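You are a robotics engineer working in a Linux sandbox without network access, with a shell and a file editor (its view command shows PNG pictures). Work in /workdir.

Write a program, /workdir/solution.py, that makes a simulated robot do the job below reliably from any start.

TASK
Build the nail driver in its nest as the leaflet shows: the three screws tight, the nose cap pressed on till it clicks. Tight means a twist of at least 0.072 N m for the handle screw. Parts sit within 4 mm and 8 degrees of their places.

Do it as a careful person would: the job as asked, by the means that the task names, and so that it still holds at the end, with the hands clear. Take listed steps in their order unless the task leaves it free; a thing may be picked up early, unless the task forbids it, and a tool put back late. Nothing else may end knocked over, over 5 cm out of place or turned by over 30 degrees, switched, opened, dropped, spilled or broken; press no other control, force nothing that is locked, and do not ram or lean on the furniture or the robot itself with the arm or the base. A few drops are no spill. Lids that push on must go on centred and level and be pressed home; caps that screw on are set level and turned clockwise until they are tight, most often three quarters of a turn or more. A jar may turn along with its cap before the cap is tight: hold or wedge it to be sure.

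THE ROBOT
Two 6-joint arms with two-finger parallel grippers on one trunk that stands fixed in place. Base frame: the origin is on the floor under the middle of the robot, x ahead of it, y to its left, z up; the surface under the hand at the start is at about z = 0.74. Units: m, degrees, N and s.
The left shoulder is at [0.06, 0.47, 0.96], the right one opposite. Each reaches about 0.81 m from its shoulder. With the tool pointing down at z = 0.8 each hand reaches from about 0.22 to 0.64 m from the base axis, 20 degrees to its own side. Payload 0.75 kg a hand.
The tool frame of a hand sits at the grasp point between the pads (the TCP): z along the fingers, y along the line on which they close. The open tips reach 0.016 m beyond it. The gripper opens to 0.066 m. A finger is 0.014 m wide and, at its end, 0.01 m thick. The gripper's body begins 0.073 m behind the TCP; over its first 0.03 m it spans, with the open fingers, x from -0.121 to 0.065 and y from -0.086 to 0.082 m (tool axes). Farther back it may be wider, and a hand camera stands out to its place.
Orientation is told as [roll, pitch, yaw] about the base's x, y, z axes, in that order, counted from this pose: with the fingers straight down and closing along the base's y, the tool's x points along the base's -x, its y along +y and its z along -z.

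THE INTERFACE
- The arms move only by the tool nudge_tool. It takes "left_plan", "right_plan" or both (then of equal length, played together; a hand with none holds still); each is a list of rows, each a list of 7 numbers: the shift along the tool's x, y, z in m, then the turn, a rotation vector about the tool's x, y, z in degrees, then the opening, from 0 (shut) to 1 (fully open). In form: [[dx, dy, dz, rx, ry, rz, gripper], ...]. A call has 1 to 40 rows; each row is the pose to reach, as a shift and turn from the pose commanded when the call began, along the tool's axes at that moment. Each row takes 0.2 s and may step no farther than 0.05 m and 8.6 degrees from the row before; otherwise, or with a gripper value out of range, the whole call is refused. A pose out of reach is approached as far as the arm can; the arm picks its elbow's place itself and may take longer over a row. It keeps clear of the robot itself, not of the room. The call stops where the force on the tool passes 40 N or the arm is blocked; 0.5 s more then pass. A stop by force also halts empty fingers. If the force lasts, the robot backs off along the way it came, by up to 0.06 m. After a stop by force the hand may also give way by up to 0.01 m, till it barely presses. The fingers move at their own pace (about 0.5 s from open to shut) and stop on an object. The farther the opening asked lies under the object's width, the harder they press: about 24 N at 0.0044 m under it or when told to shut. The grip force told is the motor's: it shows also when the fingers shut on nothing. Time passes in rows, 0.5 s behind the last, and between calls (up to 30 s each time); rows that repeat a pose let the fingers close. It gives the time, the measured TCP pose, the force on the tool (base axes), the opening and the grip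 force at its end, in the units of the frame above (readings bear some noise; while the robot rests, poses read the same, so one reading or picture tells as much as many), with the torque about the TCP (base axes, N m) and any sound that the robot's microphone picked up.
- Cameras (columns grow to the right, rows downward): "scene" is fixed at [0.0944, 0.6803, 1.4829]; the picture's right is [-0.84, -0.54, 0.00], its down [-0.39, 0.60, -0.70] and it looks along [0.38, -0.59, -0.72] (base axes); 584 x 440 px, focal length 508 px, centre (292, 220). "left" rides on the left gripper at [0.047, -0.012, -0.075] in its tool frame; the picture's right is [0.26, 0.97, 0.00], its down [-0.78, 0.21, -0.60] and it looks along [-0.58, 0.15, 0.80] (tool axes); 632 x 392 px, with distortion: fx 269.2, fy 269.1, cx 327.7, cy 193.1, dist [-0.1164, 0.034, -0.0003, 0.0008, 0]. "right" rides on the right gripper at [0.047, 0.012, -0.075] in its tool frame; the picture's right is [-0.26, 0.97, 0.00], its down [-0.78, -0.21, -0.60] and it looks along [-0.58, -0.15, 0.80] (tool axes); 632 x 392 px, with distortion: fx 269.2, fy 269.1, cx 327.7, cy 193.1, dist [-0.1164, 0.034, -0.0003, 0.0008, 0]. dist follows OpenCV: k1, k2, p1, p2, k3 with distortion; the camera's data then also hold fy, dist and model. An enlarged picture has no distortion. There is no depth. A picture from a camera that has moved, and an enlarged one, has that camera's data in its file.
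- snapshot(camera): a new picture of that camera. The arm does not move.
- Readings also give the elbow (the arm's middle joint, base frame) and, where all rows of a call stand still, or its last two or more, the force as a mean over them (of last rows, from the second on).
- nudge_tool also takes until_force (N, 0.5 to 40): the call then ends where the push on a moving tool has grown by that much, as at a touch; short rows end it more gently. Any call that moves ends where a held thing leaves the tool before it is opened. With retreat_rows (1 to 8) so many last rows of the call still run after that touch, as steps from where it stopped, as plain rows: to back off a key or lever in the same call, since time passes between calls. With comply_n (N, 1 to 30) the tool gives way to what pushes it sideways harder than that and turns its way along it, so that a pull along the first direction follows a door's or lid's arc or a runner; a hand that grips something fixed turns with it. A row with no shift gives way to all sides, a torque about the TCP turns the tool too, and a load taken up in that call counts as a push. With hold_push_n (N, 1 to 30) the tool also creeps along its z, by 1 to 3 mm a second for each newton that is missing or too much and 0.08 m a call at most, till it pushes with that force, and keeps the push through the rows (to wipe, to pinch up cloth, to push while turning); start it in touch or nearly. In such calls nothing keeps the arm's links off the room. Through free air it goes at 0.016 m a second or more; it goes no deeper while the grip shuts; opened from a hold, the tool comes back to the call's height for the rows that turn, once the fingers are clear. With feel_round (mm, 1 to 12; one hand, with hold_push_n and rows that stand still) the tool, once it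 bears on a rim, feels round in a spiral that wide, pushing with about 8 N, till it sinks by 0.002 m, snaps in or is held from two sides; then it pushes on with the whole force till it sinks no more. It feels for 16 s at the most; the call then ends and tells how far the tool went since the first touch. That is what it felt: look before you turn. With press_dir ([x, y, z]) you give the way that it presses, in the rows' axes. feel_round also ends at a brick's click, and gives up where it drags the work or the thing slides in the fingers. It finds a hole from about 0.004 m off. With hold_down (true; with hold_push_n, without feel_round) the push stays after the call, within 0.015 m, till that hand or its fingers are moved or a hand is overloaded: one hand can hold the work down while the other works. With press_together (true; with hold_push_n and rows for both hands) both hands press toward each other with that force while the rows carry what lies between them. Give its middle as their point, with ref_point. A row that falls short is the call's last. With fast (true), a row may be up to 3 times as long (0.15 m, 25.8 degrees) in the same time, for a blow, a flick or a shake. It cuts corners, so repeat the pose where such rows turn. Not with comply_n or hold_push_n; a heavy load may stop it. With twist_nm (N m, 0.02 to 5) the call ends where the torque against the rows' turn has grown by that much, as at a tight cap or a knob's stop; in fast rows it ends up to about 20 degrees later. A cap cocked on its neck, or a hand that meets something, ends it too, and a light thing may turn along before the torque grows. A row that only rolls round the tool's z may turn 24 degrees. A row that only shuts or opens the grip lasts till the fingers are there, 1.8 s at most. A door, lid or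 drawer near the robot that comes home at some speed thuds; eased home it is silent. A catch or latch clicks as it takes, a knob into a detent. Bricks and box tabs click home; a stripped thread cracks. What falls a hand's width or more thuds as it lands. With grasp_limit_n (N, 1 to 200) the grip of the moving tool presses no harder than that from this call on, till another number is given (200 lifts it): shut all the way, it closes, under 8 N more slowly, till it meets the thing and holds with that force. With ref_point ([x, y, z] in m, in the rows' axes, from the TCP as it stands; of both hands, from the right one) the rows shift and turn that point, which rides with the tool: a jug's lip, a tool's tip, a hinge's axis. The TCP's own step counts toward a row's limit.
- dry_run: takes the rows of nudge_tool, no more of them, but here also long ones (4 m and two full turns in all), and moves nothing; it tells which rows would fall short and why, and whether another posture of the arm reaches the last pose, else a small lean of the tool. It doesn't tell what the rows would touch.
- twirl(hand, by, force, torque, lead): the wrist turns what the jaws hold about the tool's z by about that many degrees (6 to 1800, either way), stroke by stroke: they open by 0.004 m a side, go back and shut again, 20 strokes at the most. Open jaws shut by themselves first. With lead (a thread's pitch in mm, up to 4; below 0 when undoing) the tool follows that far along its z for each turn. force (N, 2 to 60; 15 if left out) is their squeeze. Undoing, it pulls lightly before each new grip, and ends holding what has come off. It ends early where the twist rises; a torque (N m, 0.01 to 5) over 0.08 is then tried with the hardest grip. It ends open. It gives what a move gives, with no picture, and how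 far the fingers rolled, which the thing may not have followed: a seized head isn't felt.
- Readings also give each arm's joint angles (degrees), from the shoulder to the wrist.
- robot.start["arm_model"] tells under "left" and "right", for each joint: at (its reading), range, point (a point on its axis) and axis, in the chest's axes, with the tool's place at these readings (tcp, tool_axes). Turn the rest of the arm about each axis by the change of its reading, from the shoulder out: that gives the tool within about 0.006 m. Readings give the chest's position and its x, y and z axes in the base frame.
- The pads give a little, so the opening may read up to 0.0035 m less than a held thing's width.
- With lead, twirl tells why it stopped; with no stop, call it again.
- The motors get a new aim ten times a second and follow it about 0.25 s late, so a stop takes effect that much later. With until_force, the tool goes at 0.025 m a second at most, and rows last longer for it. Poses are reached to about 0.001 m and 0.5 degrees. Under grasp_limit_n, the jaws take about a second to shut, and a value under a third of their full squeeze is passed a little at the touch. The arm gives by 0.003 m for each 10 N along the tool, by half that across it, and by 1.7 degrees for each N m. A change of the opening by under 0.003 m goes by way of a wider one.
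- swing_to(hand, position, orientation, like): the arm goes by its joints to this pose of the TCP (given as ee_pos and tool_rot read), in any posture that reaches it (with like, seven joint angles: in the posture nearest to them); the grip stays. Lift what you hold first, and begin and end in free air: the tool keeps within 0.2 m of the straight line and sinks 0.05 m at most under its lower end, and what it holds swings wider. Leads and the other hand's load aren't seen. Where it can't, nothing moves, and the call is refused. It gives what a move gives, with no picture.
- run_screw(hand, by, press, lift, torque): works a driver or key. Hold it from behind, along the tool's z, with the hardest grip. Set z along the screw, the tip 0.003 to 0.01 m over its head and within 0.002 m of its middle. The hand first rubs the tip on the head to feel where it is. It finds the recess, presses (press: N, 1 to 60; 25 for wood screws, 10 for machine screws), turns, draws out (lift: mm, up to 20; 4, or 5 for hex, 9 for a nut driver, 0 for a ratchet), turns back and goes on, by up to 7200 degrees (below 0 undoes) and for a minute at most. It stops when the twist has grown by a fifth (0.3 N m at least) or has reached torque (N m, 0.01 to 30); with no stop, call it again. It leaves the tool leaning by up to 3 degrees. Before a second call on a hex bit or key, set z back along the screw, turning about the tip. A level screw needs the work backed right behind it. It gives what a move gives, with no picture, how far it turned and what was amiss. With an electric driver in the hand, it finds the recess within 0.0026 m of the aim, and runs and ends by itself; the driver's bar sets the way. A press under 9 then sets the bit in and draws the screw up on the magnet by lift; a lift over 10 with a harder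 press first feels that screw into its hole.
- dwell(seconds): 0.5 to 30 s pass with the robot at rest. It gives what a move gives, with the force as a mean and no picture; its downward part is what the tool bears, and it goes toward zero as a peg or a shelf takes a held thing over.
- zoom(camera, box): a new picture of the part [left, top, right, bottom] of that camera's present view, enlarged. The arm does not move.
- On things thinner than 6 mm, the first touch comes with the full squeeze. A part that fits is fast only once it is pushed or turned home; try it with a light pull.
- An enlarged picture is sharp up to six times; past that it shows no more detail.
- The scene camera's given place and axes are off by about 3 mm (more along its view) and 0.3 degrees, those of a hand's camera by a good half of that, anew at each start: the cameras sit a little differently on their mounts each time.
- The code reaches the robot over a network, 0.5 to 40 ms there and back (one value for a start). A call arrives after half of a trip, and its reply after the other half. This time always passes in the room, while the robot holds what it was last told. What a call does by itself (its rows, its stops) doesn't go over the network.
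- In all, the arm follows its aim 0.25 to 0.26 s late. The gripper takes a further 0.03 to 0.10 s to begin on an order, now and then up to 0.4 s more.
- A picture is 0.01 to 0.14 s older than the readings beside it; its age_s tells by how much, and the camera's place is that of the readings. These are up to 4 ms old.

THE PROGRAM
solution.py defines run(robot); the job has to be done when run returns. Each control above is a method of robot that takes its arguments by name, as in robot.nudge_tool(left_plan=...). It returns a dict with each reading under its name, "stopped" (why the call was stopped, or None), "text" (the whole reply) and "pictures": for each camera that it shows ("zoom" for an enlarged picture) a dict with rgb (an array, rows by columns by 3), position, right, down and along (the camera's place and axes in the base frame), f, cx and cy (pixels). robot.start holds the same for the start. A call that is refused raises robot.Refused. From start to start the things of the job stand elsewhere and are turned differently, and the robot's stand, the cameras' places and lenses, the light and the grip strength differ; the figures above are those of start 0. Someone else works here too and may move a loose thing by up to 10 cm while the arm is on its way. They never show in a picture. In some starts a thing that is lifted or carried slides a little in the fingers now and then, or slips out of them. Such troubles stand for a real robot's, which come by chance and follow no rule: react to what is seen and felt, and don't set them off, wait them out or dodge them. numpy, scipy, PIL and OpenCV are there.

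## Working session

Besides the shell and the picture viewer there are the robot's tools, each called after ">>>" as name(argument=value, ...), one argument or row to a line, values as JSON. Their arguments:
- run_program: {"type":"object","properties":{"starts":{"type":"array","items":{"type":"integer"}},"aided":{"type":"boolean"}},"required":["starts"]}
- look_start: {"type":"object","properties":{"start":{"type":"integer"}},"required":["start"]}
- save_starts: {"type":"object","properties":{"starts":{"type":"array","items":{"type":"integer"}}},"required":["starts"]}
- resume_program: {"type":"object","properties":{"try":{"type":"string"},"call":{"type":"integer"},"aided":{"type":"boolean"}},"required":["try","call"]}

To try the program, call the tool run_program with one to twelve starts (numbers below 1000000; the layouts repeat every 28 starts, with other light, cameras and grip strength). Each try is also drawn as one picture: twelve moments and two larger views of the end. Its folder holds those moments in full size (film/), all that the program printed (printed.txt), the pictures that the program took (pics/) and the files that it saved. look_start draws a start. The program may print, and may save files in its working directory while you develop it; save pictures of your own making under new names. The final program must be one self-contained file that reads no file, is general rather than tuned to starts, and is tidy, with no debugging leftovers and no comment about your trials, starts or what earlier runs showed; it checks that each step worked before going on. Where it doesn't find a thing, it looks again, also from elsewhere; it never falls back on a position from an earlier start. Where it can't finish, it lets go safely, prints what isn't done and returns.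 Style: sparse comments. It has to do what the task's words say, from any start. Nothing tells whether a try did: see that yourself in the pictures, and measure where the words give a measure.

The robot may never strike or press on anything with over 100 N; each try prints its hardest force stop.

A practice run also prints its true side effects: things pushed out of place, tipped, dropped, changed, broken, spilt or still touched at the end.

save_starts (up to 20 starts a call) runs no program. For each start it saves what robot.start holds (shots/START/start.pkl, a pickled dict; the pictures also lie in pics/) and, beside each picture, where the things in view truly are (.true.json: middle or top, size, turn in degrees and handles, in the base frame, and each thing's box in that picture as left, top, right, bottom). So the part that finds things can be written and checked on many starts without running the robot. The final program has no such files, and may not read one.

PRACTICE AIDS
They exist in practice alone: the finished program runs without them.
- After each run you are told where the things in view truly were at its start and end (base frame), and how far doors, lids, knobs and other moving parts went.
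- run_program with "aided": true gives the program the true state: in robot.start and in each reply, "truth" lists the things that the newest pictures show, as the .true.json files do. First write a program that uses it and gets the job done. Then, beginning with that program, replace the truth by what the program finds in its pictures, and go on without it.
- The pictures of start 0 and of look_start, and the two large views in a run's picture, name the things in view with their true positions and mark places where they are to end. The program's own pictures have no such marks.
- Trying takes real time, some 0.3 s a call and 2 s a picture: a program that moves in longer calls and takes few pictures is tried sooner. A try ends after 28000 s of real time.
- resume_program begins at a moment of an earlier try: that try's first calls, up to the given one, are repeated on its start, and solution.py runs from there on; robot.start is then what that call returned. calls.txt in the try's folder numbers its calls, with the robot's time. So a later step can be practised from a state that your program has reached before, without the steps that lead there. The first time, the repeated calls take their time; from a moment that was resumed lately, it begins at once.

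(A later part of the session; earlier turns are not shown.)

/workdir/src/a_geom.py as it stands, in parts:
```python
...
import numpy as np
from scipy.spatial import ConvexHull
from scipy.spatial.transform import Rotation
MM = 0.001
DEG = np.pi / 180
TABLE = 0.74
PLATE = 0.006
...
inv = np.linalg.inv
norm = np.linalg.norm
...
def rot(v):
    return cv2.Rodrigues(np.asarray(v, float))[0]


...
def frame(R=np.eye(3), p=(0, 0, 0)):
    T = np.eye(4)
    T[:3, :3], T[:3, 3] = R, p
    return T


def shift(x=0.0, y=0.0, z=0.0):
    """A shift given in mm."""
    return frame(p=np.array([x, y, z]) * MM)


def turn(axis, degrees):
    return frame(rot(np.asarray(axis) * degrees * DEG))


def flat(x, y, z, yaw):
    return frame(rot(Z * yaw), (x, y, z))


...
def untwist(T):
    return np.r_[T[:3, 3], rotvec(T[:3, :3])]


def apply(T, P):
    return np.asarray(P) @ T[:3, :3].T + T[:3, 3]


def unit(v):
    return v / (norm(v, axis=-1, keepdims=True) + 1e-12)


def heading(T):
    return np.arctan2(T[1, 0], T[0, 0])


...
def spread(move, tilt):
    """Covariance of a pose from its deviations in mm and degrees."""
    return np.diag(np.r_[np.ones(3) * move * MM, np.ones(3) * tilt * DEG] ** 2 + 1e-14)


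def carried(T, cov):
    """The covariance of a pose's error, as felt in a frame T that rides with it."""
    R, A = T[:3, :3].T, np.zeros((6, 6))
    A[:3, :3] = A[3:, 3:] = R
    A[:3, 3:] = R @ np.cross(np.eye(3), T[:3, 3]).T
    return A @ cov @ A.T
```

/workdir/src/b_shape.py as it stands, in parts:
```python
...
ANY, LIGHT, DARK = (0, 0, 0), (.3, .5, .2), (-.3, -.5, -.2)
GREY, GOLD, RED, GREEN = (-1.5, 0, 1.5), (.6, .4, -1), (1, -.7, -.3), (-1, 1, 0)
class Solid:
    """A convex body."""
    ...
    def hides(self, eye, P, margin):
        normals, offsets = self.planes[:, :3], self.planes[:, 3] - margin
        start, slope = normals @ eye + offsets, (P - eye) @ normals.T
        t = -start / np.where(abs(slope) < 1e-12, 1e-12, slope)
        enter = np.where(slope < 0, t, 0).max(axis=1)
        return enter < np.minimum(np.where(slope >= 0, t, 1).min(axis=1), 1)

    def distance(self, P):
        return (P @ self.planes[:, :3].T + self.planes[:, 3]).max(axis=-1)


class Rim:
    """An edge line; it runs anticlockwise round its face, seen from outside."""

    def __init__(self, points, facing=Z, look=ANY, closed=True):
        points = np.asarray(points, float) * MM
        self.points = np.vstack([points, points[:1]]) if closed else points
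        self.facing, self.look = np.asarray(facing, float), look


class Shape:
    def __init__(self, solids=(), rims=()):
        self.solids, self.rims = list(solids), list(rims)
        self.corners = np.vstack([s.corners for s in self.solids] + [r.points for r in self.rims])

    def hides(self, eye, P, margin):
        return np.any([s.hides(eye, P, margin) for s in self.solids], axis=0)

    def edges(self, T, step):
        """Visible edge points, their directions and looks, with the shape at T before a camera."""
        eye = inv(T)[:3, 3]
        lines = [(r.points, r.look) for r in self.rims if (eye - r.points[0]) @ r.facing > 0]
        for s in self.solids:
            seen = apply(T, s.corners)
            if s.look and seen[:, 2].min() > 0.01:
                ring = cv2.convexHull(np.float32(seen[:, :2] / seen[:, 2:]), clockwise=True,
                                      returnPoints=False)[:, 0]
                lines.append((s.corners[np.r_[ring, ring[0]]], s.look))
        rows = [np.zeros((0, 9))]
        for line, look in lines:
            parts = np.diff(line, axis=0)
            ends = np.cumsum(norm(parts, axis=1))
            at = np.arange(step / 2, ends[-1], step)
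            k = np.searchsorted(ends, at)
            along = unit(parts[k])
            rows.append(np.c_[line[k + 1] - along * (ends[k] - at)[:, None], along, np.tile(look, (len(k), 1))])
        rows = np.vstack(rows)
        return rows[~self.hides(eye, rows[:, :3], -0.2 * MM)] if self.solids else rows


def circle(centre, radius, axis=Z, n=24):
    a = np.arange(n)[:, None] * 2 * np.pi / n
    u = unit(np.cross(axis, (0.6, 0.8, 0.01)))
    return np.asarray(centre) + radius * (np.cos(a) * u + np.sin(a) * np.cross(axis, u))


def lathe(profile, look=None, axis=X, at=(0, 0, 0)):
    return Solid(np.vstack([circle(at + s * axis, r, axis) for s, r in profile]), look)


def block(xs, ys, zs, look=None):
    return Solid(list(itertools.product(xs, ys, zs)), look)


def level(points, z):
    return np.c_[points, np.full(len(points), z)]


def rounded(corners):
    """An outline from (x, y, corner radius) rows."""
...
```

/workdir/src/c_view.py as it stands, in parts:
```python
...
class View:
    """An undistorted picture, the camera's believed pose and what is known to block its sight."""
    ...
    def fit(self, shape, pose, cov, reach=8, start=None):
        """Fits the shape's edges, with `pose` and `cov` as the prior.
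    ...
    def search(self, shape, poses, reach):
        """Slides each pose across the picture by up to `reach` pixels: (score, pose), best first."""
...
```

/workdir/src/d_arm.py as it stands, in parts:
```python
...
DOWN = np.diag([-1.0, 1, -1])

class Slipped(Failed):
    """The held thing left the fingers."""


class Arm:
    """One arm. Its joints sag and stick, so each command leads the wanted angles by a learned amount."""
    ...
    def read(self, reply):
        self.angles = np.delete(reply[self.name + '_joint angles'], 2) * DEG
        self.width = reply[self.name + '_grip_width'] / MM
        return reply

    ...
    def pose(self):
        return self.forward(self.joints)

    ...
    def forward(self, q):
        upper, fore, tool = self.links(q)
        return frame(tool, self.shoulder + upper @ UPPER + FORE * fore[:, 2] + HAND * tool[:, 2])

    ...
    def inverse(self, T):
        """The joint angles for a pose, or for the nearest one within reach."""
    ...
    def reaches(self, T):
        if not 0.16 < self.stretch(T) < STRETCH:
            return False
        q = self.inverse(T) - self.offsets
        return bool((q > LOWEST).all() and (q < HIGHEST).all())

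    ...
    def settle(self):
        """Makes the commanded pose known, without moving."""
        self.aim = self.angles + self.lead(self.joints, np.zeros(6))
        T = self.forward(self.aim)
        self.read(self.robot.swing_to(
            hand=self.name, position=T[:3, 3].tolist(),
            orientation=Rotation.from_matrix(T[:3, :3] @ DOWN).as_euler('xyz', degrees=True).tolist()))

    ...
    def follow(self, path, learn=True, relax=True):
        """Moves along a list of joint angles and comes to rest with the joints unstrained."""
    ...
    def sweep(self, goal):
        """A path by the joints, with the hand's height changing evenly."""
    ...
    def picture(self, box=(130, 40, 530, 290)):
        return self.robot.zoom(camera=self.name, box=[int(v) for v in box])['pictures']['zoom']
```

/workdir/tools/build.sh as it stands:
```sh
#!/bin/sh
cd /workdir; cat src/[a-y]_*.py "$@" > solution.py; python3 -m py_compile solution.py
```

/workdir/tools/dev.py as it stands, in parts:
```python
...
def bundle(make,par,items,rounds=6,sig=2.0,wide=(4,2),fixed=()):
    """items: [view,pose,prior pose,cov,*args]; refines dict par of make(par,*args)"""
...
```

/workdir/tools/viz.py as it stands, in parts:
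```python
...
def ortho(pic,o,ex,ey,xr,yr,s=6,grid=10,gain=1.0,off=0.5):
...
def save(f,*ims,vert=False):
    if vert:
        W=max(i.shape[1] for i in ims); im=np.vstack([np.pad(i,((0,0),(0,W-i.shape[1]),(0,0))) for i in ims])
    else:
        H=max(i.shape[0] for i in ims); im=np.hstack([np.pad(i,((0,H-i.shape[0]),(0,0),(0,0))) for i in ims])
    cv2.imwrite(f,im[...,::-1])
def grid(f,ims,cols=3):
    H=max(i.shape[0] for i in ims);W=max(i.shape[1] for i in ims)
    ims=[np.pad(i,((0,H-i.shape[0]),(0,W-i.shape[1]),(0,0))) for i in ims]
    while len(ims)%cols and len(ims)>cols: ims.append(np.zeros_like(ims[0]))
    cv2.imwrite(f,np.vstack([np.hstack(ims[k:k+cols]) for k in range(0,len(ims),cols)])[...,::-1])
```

View /tmp/m.png

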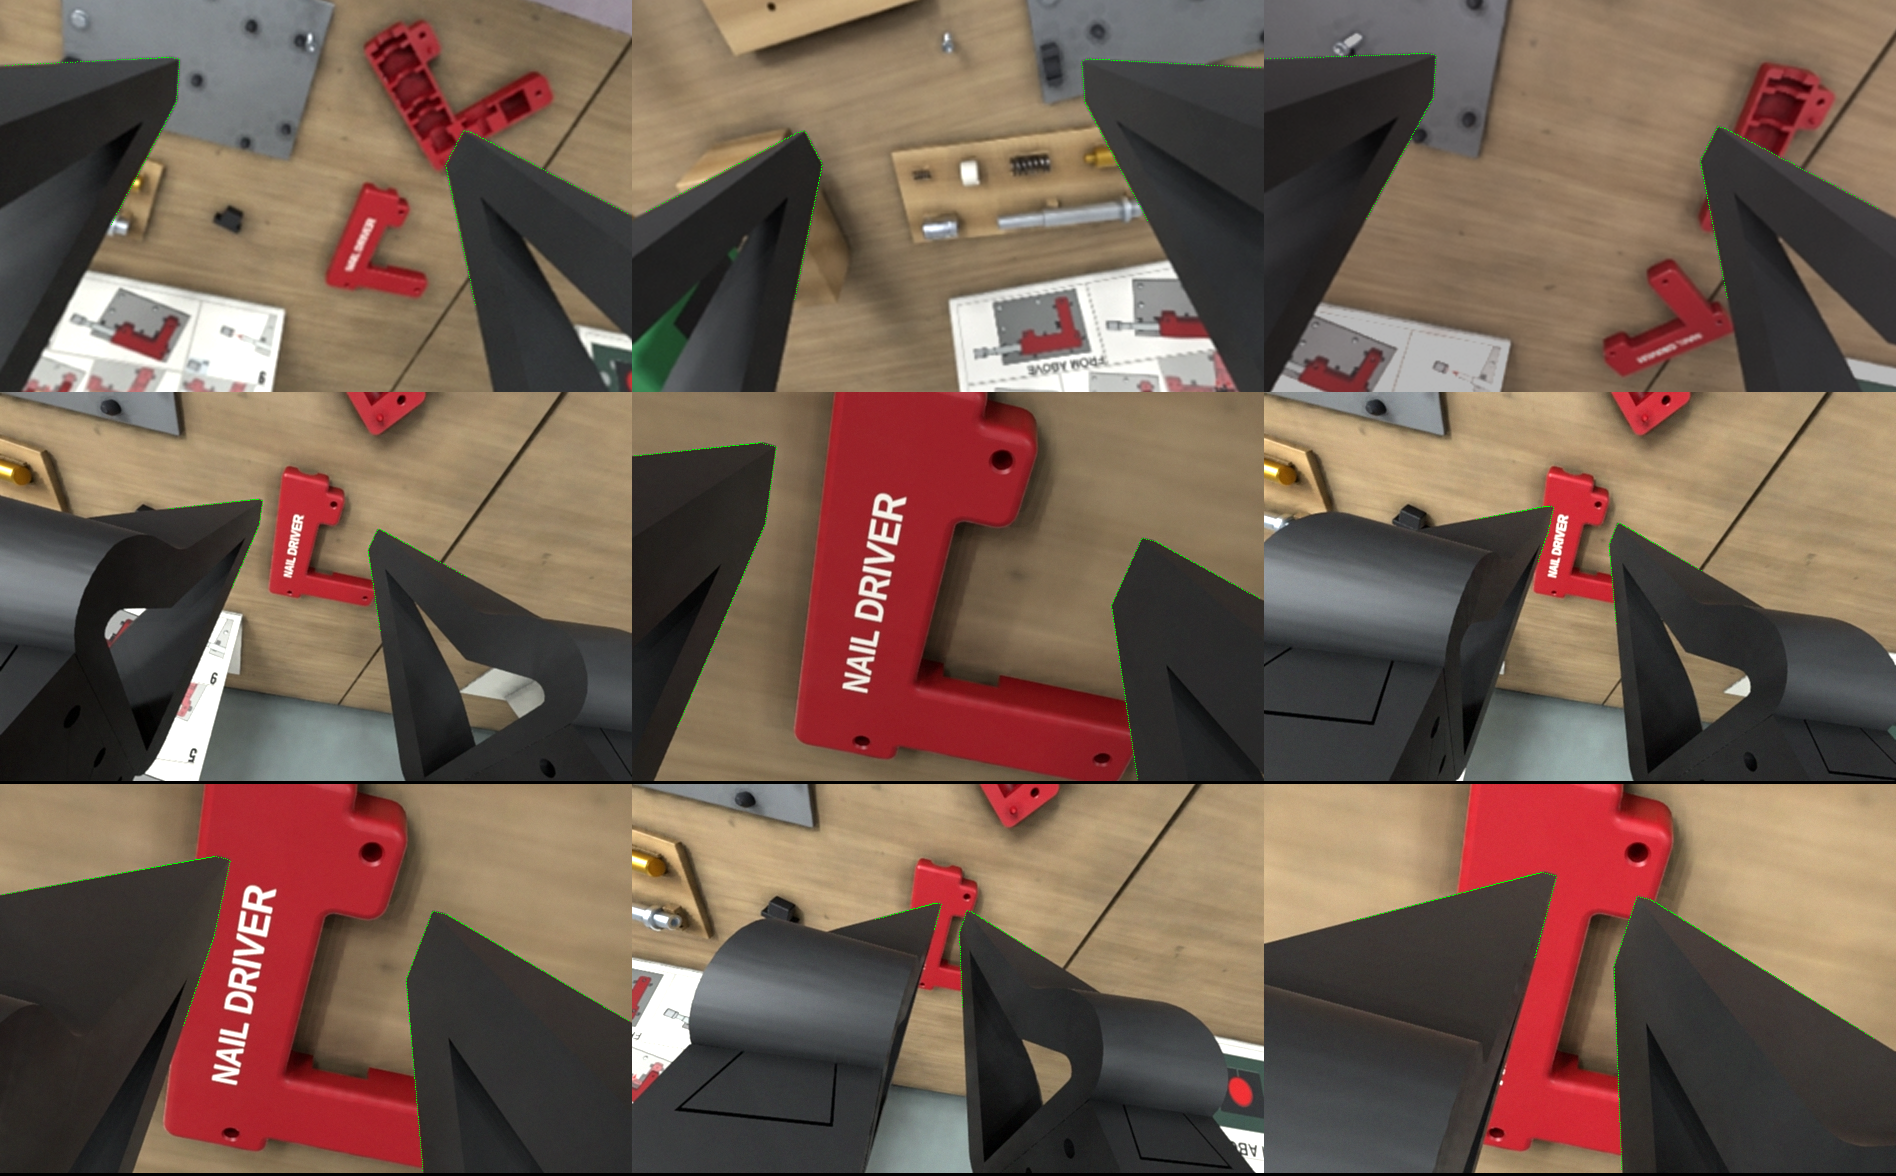

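```bash
cd /workdir
python3 - <<'E'
import re
s=open('/workdir/src/d_arm.py').read()
s=s.replace('''class Slipped(Failed):''','''TIP = np.array([2.9, 0, 17.15])


def fingers(width):
    solids = []
    for s in (-1, 1):
        def cut(z, xs, ys):
            return [(x, s * (width / 2 + y), z) for x in xs for y in ys]
        solids += [Solid(cut(TIP[2], (-2.06, 7.93), (0.1, 1.94)) + cut(-20, (-15, 15.5), (3.6, 17.9)), DARK),
                   Solid(cut(-19, (-15, 15.5), (3, 17.9)) + cut(-38, (-22, 22), (4, 24))
                         + cut(-47, (-26, 29), (5, 24)) + cut(-73, (-26, 29), (5, 24)))]
    return Shape(solids)


PALM = Shape([block((-22, 22), (-86, 86), (-103, -72)), block((20, 66), (-24, 24), (-94, -69)),
              Solid([(x, y, z) for x, z in ((-106, -94), (-121, -118), (-80, -142), (-30, -135), (-30, -85))
                     for y in (-26, 26)]),
              block((-34, 34), (-34, 34), (-235, -100))])
FOREARM = Shape([block((-32, 32), (-32, 32), (-300, 30))])


class Slipped(Failed):''')
open('/workdir/src/d_arm.py','w').write(s)
s=open('/workdir/src/b_shape.py').read()
s=s.replace('''    def edges(self, T, step):''','''    def distance(self, P):
        return np.min([s.distance(P) for s in self.solids], axis=0)

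    def cloud(self, step):
        """Points on the solids' surfaces."""
        points = []
        for s in self.solids:
            ranges = [np.linspace(a, b, int((b - a) / (step * MM)) + 2) for a, b in zip(s.corners.min(0), s.corners.max(0))]
            P = np.stack(np.meshgrid(*ranges), axis=-1).reshape(-1, 3)
            depth = s.distance(P)
            P = P[abs(depth) < 0.6 * step * MM]
            for _ in range(3):
                planes = s.planes[np.argmax(P @ s.planes[:, :3].T + s.planes[:, 3], axis=1)]
                P = P - planes[:, :3] * s.distance(P)[:, None]
            points.append(P)
        return np.vstack(points)

    def edges(self, T, step):''')
open('/workdir/src/b_shape.py','w').write(s)
E
cat > src/e_parts.py <<'E'

# ---------------------------------------------------------------- the things
# The nest's frame: x from the handle's rear to its nose, z up from the plate, the grip toward -y.

PINS = [(-5.4, 0), (30, 25.4), (120, 25.4), (155.4, 14.5), (155.4, -14.5), (85, -25.4), (3.6, -86), (46.4, -86)]
NEST = Shape([block((-17, 202.7), (-121.9, 36.1), (-1.2, -0.9), GREY), block((186.5, 199), (-15.5, 15.5), (0, 8))]
             + [lathe([(0, 4.8), (7, 4.8), (11.3, 2.9)], DARK, Z, (x, y, 0)) for x, y in PINS])
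E
cat > src/f_bench.py <<'E'

# ---------------------------------------------------------------- seeing and calibrating

class Bench:
    """Both arms and all that is known of the table."""

    def __init__(self, robot):
        self.robot = robot
        self.arms = self.left, self.right = Arm(robot, 'left'), Arm(robot, 'right')
        self.nest = None
        self.sightings = []
        self.mounts = {arm: (arm.mount, spread([1.7, 1.7, 2.5], 0.17)) for arm in self.arms}

    def view(self, arm, points=None, margin=40):
        """A picture from a hand, enlarged round the points if any are given."""
        camera = arm.pose @ arm.mount
        box = np.array([110, 10, 550, 283])
        if points is not None:
            P = apply(inv(camera), points)
            uv = P[:, :2] / np.maximum(P[:, 2:], 0.02)
            r2 = np.minimum(np.sum(uv ** 2, axis=1, keepdims=True), 2)
            uv = np.clip(269 * uv * (1 - 0.116 * r2 + 0.034 * r2 ** 2) + (328, 193), 0, (632, 392))
            half = np.array([316, 196]) * np.clip(((np.ptp(uv, axis=0) + margin) / (632, 392)).max(), 0.17, 0.9)
            middle = np.clip((uv.min(axis=0) + uv.max(axis=0)) / 2, half, (632, 392) - half)
            box = np.r_[middle - half, middle + half]
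        return View(arm.picture(box), camera, [(fingers(arm.width), arm.pose)])

    def find_fingers(self, arm):
        """Corrects the camera's place on the hand by where it sees the fingers."""
        mount, cov = self.mounts[arm]
        view, shape = View(arm.picture((170, 70, 490, 268)), mount), fingers(arm.width)
        start = view.search(shape, [np.eye(4)], 40)[0][1]
        T, cov, share = view.fit(shape, np.eye(4), carried(inv(mount), cov), 8, start)
        if share > 0.6:
            arm.mount = inv(T) @ mount
            self.mounts[arm] = arm.mount, carried(arm.mount, cov)
        return share > 0.6

    def calibrate(self):
        """Fits the joints' offsets and the nest's place to all sightings of the nest."""
        def place(x):
            return flat(*x[12:14], TABLE + PLATE, x[14])

        def misses(x):
            out = [x[:12] / np.tile([1.5, 1, 1, 3, 2, 4], 2) / DEG]
            for arm, angles, seen, weight in self.sightings:
                offsets = x[:6] if arm is self.left else x[6:12]
                miss = weight @ untwist(inv(arm.forward(angles + offsets) @ arm.mount @ seen) @ place(x))
                out.append(miss / (1 + miss @ miss / 30) ** 0.25)
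            return np.concatenate(out)

        start = np.r_[self.left.offsets, self.right.offsets, self.nest[:2, 3], heading(self.nest)]
        x = least_squares(misses, start, x_scale=0.01, ftol=1e-4).x
        self.left.offsets, self.right.offsets, self.nest = x[:6], x[6:12], place(x)

    def note(self, arm, view, pose, cov):
        seen = inv(view.pose) @ pose
        weight = inv(np.linalg.cholesky(2 * cov + carried(seen, spread(0.6, 0.12))))
        self.sightings.append((arm, arm.angles, seen, weight))
E
sed -i 's/^from scipy.spatial import ConvexHull/from scipy.optimize import least_squares\nfrom scipy.spatial import ConvexHull/' src/a_geom.py
cat > /tmp/aid.py <<'E'

import pickle
np.set_printoptions(precision=2,suppress=True,linewidth=200)
def vantages(arm,P,dist,rng,n,zmin=.83,steep=-.55,ok=lambda T:True):
    out=[]
    for _ in range(4000):
        R=rot(rng.normal(size=3)*[.35,.35,0])@rot(Z*rng.uniform(-np.pi,np.pi))@DOWN
        look=R@[-.45,0,.89]
        T=frame(R,P-look*rng.uniform(*dist)-R@[.047,0,-.075])
        if T[2,3]<zmin or R[2,2]>-.8 or look[2]>steep or not arm.reaches(T) or not ok(T): continue
        q=arm.inverse(T)
        if abs(q[3])>1.3 or q[4]<.6 or apply(T,PALM.corners)[:,2].min()<zmin+.02: continue
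        out.append(T)
        if len(out)==n: break
    return sorted(out,key=lambda T:arm.inverse(T)[5])
def park(arm): arm.follow(arm.sweep(frame(DOWN,(0.3,-arm.side*.45,1.1))))
def boot(robot,n=6):
    B=Bench(robot);rng=np.random.default_rng(1)
    st=[t for t in robot.start['truth'] if t['name']=='screw stand'][0]['centre']
    B.nest=B.true_nest=flat(st[0]+.1,st[1]+.35,.746,-np.pi/2)
    for a in B.arms:
        a.settle();print('fingers',B.find_fingers(a),(a.mount[:3,3]/MM));park(a)
    for a in B.arms:
        C=apply(B.nest,[.09,-.04,0])
        for T in vantages(a,C,(.18,.28),rng,n,ok=lambda T:T[1,3]>C[1]-.15 and T[0,3]<.52):
            a.follow(a.sweep(T));v=B.view(a,apply(B.nest,NEST.corners),80);N=B.nest
            res=v.search(NEST,[N@shift(90,-40)@turn(Z,k)@shift(-90,40) for k in(-6,-3,0,3,6)],70)
            cov=carried(inv(v.pose)@N,spread(15,5))
            P,c,g=v.fit(NEST,N,cov,12,res[0][1]);P,c,g=v.fit(NEST,N,cov,5,P)
            print(a.name,'%.2f'%g,(apply(P,[.09,-.04,0])-apply(N,[.09,-.04,0]))/MM)
            if g>.4: B.note(a,v,P,c);B.calibrate()
        park(a)
    print('nest',untwist(inv(B.true_nest)@B.nest)/np.r_[[MM]*3,[DEG]*3],B.left.offsets/DEG,B.right.offsets/DEG)
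    return B
E
cat > /tmp/t.py <<'E'
def run(robot):
    B=boot(robot);rng=np.random.default_rng(2);log=[]
    for t in robot.start['truth']:
        n=t['name'];P=np.array(t['centre'])
        if any(w in n for w in('stand','driver','board','bar')): continue
        a=B.left if P[1]>0 else B.right;big='half' in n or 'tube' in n
        park(B.right if a is B.left else B.left)
        for T in vantages(a,P,(.15,.2) if big else(.12,.16),rng,6 if 'half' in n else 1 if 'screw' in n else 3,zmin=.81,ok=lambda T:T[1,3]>-.2 and T[0,3]<.58):
            a.follow(a.sweep(T));r=max(t['size'])/2
            v=B.view(a,P+r*np.array([[1,0,0],[-1,0,0],[0,1,0],[0,-1,0]]),30);log.append((n,t,a.name,a.angles,v.rgb,v.f,v.centre,v.pose,a.pose))
    pickle.dump(log,open('log.pkl','wb'))
E
tools/build.sh /tmp/aid.py /tmp/t.py
```

```text
(no output)
```

>>> run_program(
  starts=[0],
  aided=true,
)

```text
start 0: the program ran to its end; ended at 306 s after 121 calls; force stops 1, the hardest at 40 N; side effects: nd block tipped; nd block was pushed out of place; picture: runs/012_start0/film.png
truly, at the start (base frame, m): pegged handle half middle [0.316, 0.263, 0.751], turned -130.0 degrees; collared nail tube middle [0.56, -0.085, 0.762], turned -8.0 degrees; brass ram middle [0.507, -0.036, 0.757], turned -8.0 degrees; ram spring middle [0.497, -0.11, 0.757], turned -8.0 degrees; nylon buffer middle [0.489, -0.165, 0.759], turned -8.0 degrees; release button middle [0.537, 0.087, 0.747], turned 162.0 degrees; button spring middle [0.483, -0.209, 0.752], turned -8.0 degrees; drilled handle half middle [0.528, 0.281, 0.749], turned -180.0 degrees; handle screw middle [0.321, 0.12, 0.76], turned -27.0 degrees; handle screw middle [0.284, 0.105, 0.754], turned -112.0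 degrees; handle screw middle [0.372, -0.152, 0.754], turned -112.0 degrees; chrome nose cap middle [0.543, -0.209, 0.759], turned -8.0 degrees; electric cross screwdriver middle [0.44, -0.35, 0.899], turned -94.0 degrees; screw stand middle [0.312, -0.235, 0.751], turned -90.0 degrees; cross screwdriver middle [0.53, -0.355, 0.837], turned -94.0 degrees; works board middle [0.528, -0.119, 0.749], turned -98.0 degrees
truly, at the end (base frame, m): pegged handle half middle [0.316, 0.263, 0.751], turned -130.0 degrees; collared nail tube middle [0.562, -0.08, 0.762], turned -10.0 degrees; brass ram middle [0.51, -0.03, 0.757], turned 172.0 degrees; ram spring middle [0.509, -0.075, 0.759], turned -29.0 degrees; nylon buffer middle [0.519, -0.109, 0.759], turned -176.0 degrees; release button middle [0.537, 0.087, 0.747], turned 162.0 degrees; button spring middle [0.484, -0.203, 0.753], turned -8.0 degrees; drilled handle half middle [0.528, 0.281, 0.749], turned -180.0 degrees; handle screw middle [0.321, 0.12, 0.76], turned -27.0 degrees; handle screw middle [0.284, 0.105, 0.754], turned -112.0 degrees; handle screw middle [0.358, -0.1, 0.743], turned -142.0 degrees; chrome nose cap middle [0.544, -0.202, 0.759], turned -8.0 degrees; cross screwdriver middle [0.551, -0.209, 0.779], turned -174.0 degrees; way bar (green end pushed in: it drives in; red: o middle [0.464, -0.184, 0.777], slid to 0.005 (shut -0.005, open 0.005); screwdriver block middle [0.499, -0.267, 0.778], turned 85.0 degrees; works board middle [0.529, -0.112, 0.749], turned -98.0 degrees
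truly, parts that move: way bar (green end pushed in: it drives in; red: o slides from -5 (shut) to 5 (open) mm: 5 at the start, 5 to 5 on the way, 5 at the end; electric cross screwdriver shaft turns from 0 (shut) to 360 (open) degrees: -223 at the start, -223 to -223 on the way, -223 at the end; electric cross screwdriver shaft turns from 0 (shut) to 360 (open) degrees: -223 at the start, -223 to -223 on the way, -223 at the end
fingers True [ 45.69 -12.96 -73.89]
fingers True [ 46.69  13.12 -75.75]
left 1.00 [ 3.43  1.73 -3.42]
left 0.99 [-1.14 -0.26 -0.31]
left 1.00 [-0.38 -0.95 -0.17]
left 0.97 [-0.14 -0.42 -0.25]
left 0.99 [-0.9   0.41 -0.45]
left 1.00 [-0.29  0.11 -0.22]
right 0.96 [ 4.21  3.7  -2.65]
right 1.00 [ 1.64 -0.13  0.7 ]
right 0.99 [ 0.96 -0.73 -0.96]
right 0.99 [ 0.77 -0.19 -0.71]
right 0.98 [1.19 0.2  0.16]
right 0.97 [1.14 0.12 0.53]
nest [-0.75  1.33  0.    0.    0.    0.32] [-1.01 -0.24  0.22  1.85  0.51  1.27] [-0.18 -0.27  0.22  0.38 -0.44  0.72]
STOP time: 223.8
left_ee_pos: [0.3034, 0.4517, 1.1059]
left_tool_rot: [1.7, -1.0, -2.1]
left_ft_force: [1.0, 0.7, 2.0]
left_moment: [-0.05, 0.15, -0.04]
left_grip_width: 0.0659
left_finger_force: 0.1
left_joint angles: [5.8, -21.7, 0.0, 103.1, -1.9, 97.9, 3.3]
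left_elbow: [0.0006, 0.4785, 1.2604]
right_ee_pos: [0.4665, -0.3143, 0.974]
right_tool_rot: [2.9, 14.8, 126.2]
right_ft_force: [16.2, 7.9, -0.2]
```

```bash
cd /workdir; cat > /tmp/a.py <<'E'
exec(open('/workdir/tools/dev.py').read())
L=pickle.load(open('runs/012_start0/log.pkl','rb'))
print([(k,l[0][:10]) for k,l in enumerate(L)])
grid('/tmp/m.png',[cv2.resize(l[4],None,fx=.5,fy=.5,interpolation=cv2.INTER_AREA) for l in L],6)
E
python3 /tmp/a.py
```

```text
[(0, 'pegged han'), (1, 'pegged han'), (2, 'pegged han'), (3, 'pegged han'), (4, 'pegged han'), (5, 'pegged han'), (6, 'collared n'), (7, 'collared n'), (8, 'collared n'), (9, 'brass ram'), (10, 'brass ram'), (11, 'brass ram'), (12, 'ram spring'), (13, 'ram spring'), (14, 'ram spring'), (15, 'nylon buff'), (16, 'nylon buff'), (17, 'nylon buff'), (18, 'release bu'), (19, 'release bu'), (20, 'release bu'), (21, 'button spr'), (22, 'button spr'), (23, 'button spr'), (24, 'drilled ha'), (25, 'drilled ha'), (26, 'drilled ha'), (27, 'drilled ha'), (28, 'drilled ha'), (29, 'drilled ha'), (30, 'handle scr'), (31, 'handle scr'), (32, 'handle scr'), (33, 'chrome nos'), (34, 'chrome nos'), (35, 'chrome nos')]
```

View /tmp/m.png

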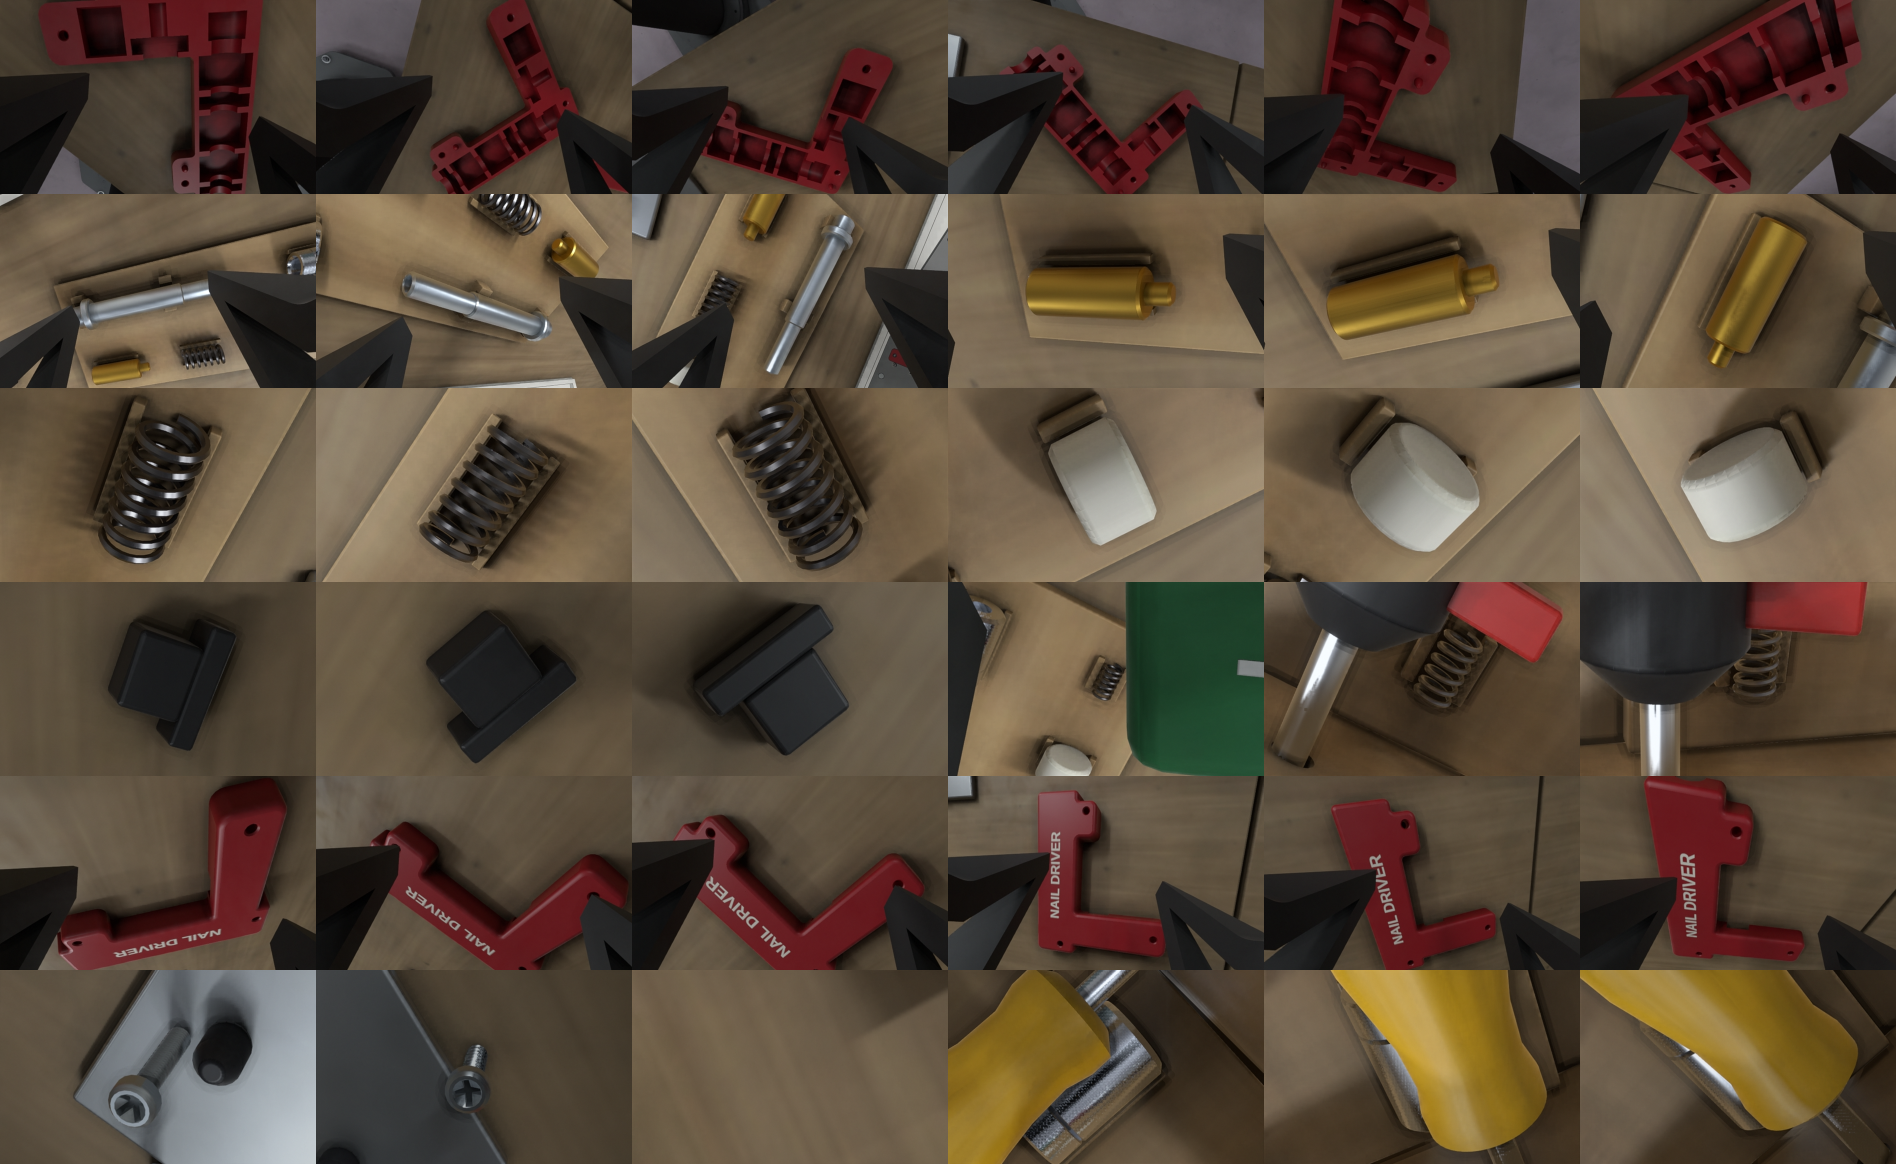

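```bash
cd /workdir; cat >> tools/dev.py <<'E'
def mkview(l,w=66):
    v=View(dict(rgb=l[4],f=l[5],cx=l[6][0]+.5,cy=l[6][1]+.5),l[7],[(fingers(w),l[8])]);return v
def aspic(v): return dict(rgb=v.rgb,f=v.f,cx=v.centre[0]+.5,cy=v.centre[1]+.5,position=v.pose[:3,3],right=v.pose[:3,0],down=v.pose[:3,1],along=v.pose[:3,2])
def sideview(v,c,ax,xr,yr,s,g=5,gain=1.6):
    ey=unit(np.cross(ax,c-v.pose[:3,3]));return ortho(aspic(v),c,ax,ey,xr,yr,s=s,grid=g,gain=gain)
E
cat > /tmp/a.py <<'E'
exec(open('/workdir/tools/dev.py').read())
L=pickle.load(open('runs/012_start0/log.pkl','rb'))
def sv(k,xr,yr,s,ax=None,g=5):
    t=L[k][1];a=(t['yaw']-90)*DEG
    return sideview(mkview(L[k]),np.array(t['centre']),np.array([np.cos(a),np.sin(a),0]) if ax is None else ax,xr,yr,s,g)
top=sv(8,(-75,75),(-17,17),12)
save('/tmp/1.png',sv(9,(-31,31),(-14,14),12),sv(15,(-14,14),(-14,14),12),sv(30,(-20,20),(-9,9),18,Z,2))
t=L[18][1];from viz import flat as fl
save('/tmp/2.png',*[fl(aspic(mkview(L[k])),np.array(t['centre'])+[0,0,.007],t['yaw'],(-20,20),(-20,20),s=11,grid=5,gain=3.5) for k in(18,19,20)],sv(13,(-24,24),(-14,14),11))
save('/tmp/m.png',top,cv2.imread('/tmp/1.png')[...,::-1],cv2.imread('/tmp/2.png')[...,::-1],vert=True)
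E
python3 /tmp/a.py
```

```text
(no output)
```

View /tmp/m.png

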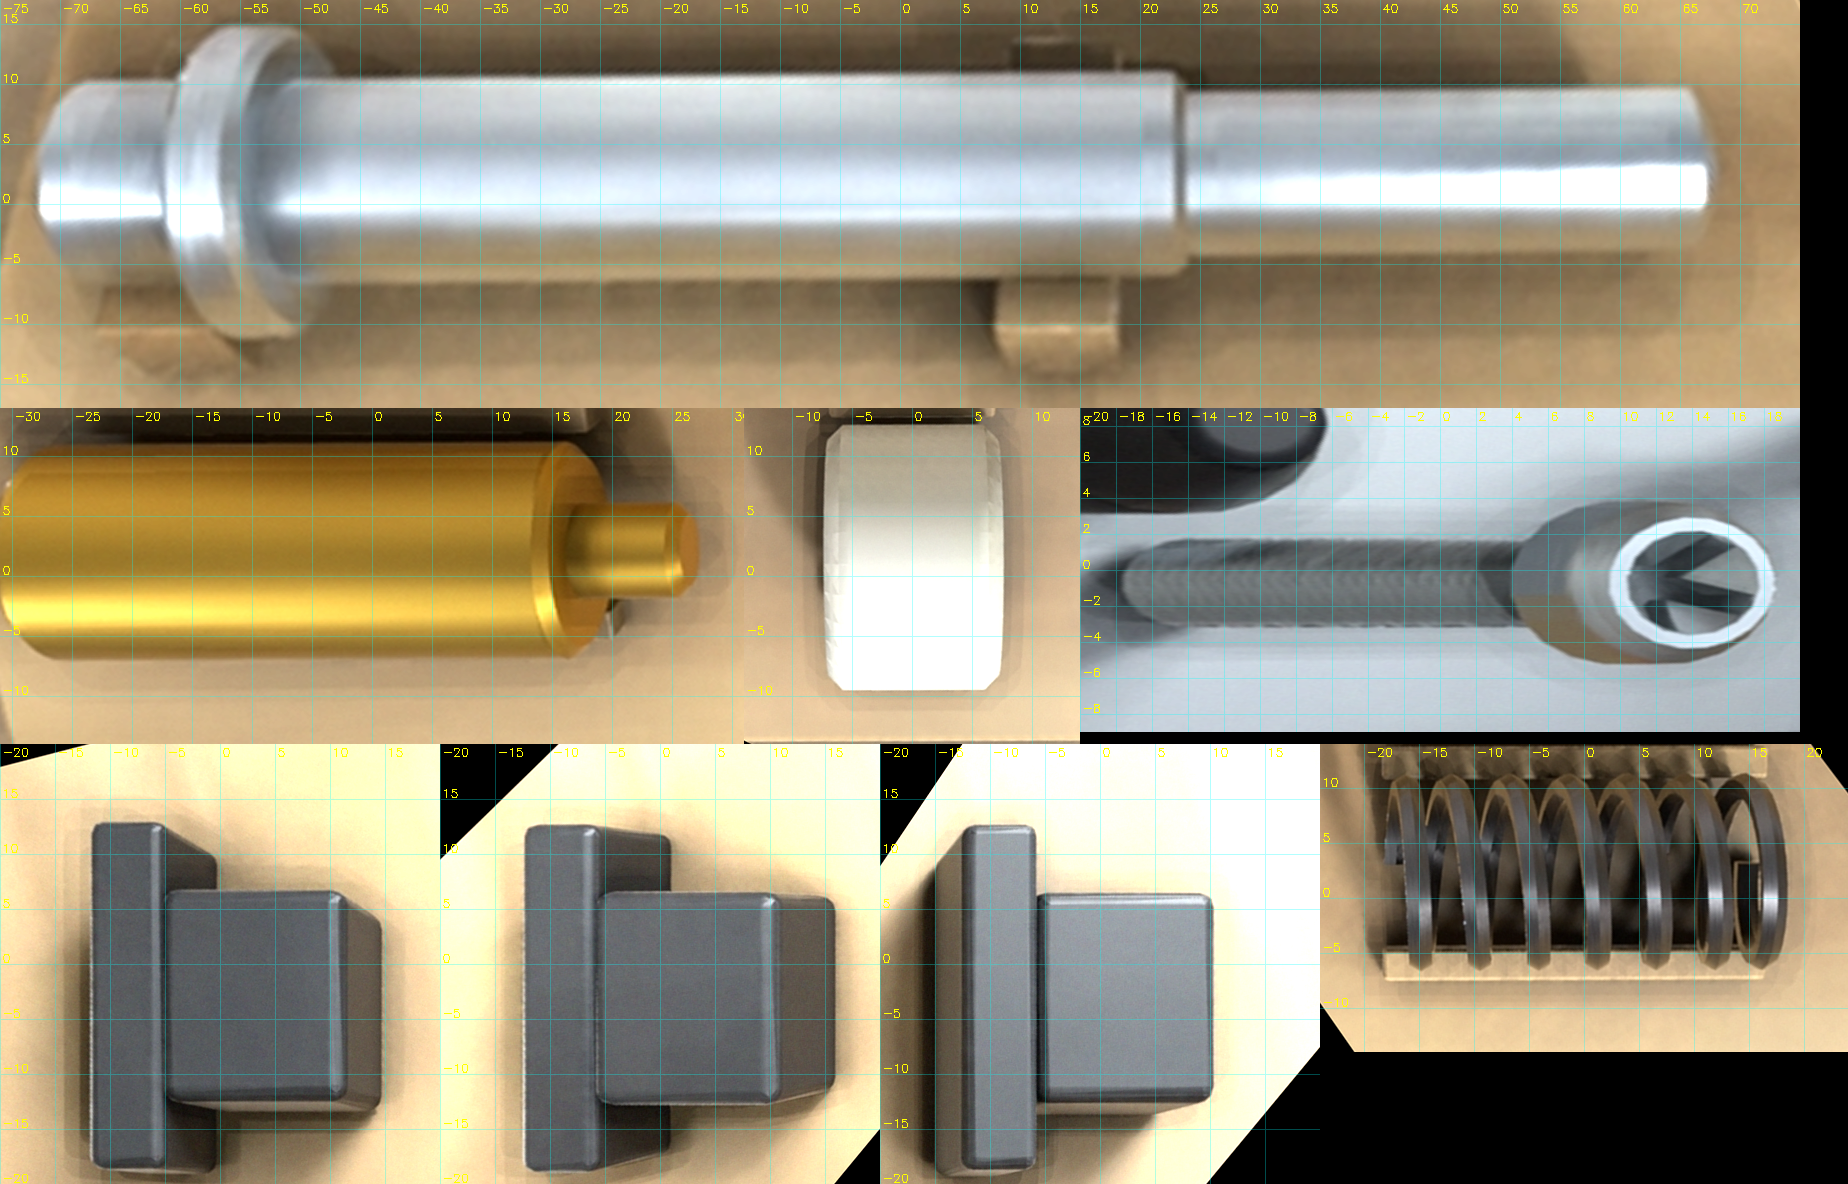

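```bash
cd /workdir; python3 - <<'E'
s=open('/workdir/src/b_shape.py').read()
old=s[s.index('    def edges(self, T, step):'):s.index('def circle(')]
new='''    def edges(self, T, step):
        """Visible edge points, their directions and looks, with the shape at T before a camera."""
        eye = inv(T)[:3, 3]
        rows = [np.zeros((0, 9))]
        rows += [dotted(r.points, r.look, step) for r in self.rims if (eye - r.points[0]) @ r.facing > 0]
        for s in self.solids:
            seen = apply(T, s.corners)
            if s.look and seen[:, 2].min() > 0.01:
                ring = cv2.convexHull(np.float32(seen[:, :2] / seen[:, 2:]), clockwise=True, returnPoints=False)[:, 0]
                line = dotted(s.corners[np.r_[ring, ring[0]]], s.look, step)
                for other in self.solids:
                    if other is not s and other.look == s.look:
                        line = line[~other.hides(eye, 2 * line[:, :3] - eye, -0.2 * MM)]
                rows.append(line)
        rows = np.vstack(rows)
        return rows[~self.hides(eye, rows[:, :3], -0.2 * MM)]


def dotted(line, look, step):
    parts = np.diff(line, axis=0)
    ends = np.cumsum(norm(parts, axis=1))
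    at = np.arange(step / 2, ends[-1], step)
    k = np.searchsorted(ends, at)
    along = unit(parts[k])
    return np.c_[line[k + 1] - along * (ends[k] - at)[:, None], along, np.tile(look, (len(k), 1))]


'''
open('/workdir/src/b_shape.py','w').write(s.replace(old,new))
E
cat > /tmp/h.py <<'E'
exec(open('/workdir/tools/dev.py').read())
L=pickle.load(open('runs/012_start0/log.pkl','rb'))
def slab(x0,x1,y0,y1,r,z0,z1,c0,c1):
    def ring(d,z): return level(rounded([(x0+d,y0+d,r[0]),(x1-d,y0+d,r[1]),(x1-d,y1-d,r[2]),(x0+d,y1-d,r[3])]),z)
    return Solid(np.vstack([ring(c0,z0),ring(0,z0+c0),ring(0,z1-c1),ring(c1,z1)]),RED)
def make(p,top):
    c=(p['c0'],p['c1']) if top else (p['c1'],p['c0'])
    S=[slab(0,p['L'],-p['w'],p['w'],[p['rb'],p['rn'],p['rn'],p['rb']],0,p['h'],*c),slab(p['g0'],p['g1'],p['gy'],0,[p['rg'],p['rg'],0,0],0,p['h'],*c),slab(p['l0'],p['l1'],p['ly'],0,[p['rl'],p['rl'],0,0],0,p['h'],*c)]
    R=[Rim(circle((p['x%d'%k],p['y%d'%k],p['h']),p['rh%d'%top]),look=DARK) for k in range(3)]
    return Shape(S,R)
par=dict(L=150,w=20,rb=5,rn=3,h=17,c0=.3,c1=1.5,g0=9,g1=41,gy=-105,rg=7,l0=110,l1=140,ly=-37,rl=5,x0=9,y0=-6,x1=131.5,y1=-28,x2=25,y2=-94,rh0=2.4,rh1=2.8)
items=[]
for l in L:
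    if 'half' not in l[0]: continue
    t=l[1];top=int('drill' in l[0]);v=mkview(l);T=flat(*t['centre'][:2],TABLE,t['yaw']*DEG)@shift(-75,42.5)
    cov=spread([3,3,.7],[.2,.2,1]);S=make(par,top)
    P,c,g=v.fit(S,T,cov,14);items.append([v,P,T,cov,top])
par=bundle(make,par,items,6,wide=(5,2.5),fixed=('L','h'))
pickle.dump((par,[it[1] for it in items]),open('/tmp/half.pkl','wb'))
ims=[]
for k in(0,4,5):
    v,T=items[k][:2];ims.append(ortho(aspic(v),apply(T,[0,0,.017]),T[:3,0],T[:3,1],(-4,154) if k else (-4,70),(-42,24) if k else (-108,24),s=7.6,grid=10,gain=2.6))
save('/tmp/1.png',ims[1],ims[2],vert=True);save('/tmp/m.png',ims[0],cv2.imread('/tmp/1.png')[...,::-1])
E
python3 /tmp/h.py
```

```text
good 0.767 step 1.00
good 0.899 step 0.25
good 0.903 step 0.09
good 0.906 step 0.05
good 0.907 step 0.09
good 0.905 step 0.14
w=19.87(0.04) rb=5.52(0.32) rn=4.44(0.23) c0=-0.09(0.04) c1=2.84(0.10) g0=9.20(0.11) g1=40.98(0.11) gy=-104.74(0.11) rg=7.27(0.17) l0=109.98(0.11) l1=140.90(0.10) ly=-36.83(0.07) rl=6.20(0.21) x0=9.58(0.18) y0=-6.08(0.16) x1=132.39(0.12) y1=-27.97(0.11) x2=25.62(0.14) y2=-93.90(0.13) rh0=2.64(0.06) rh1=3.09(0.07)
```

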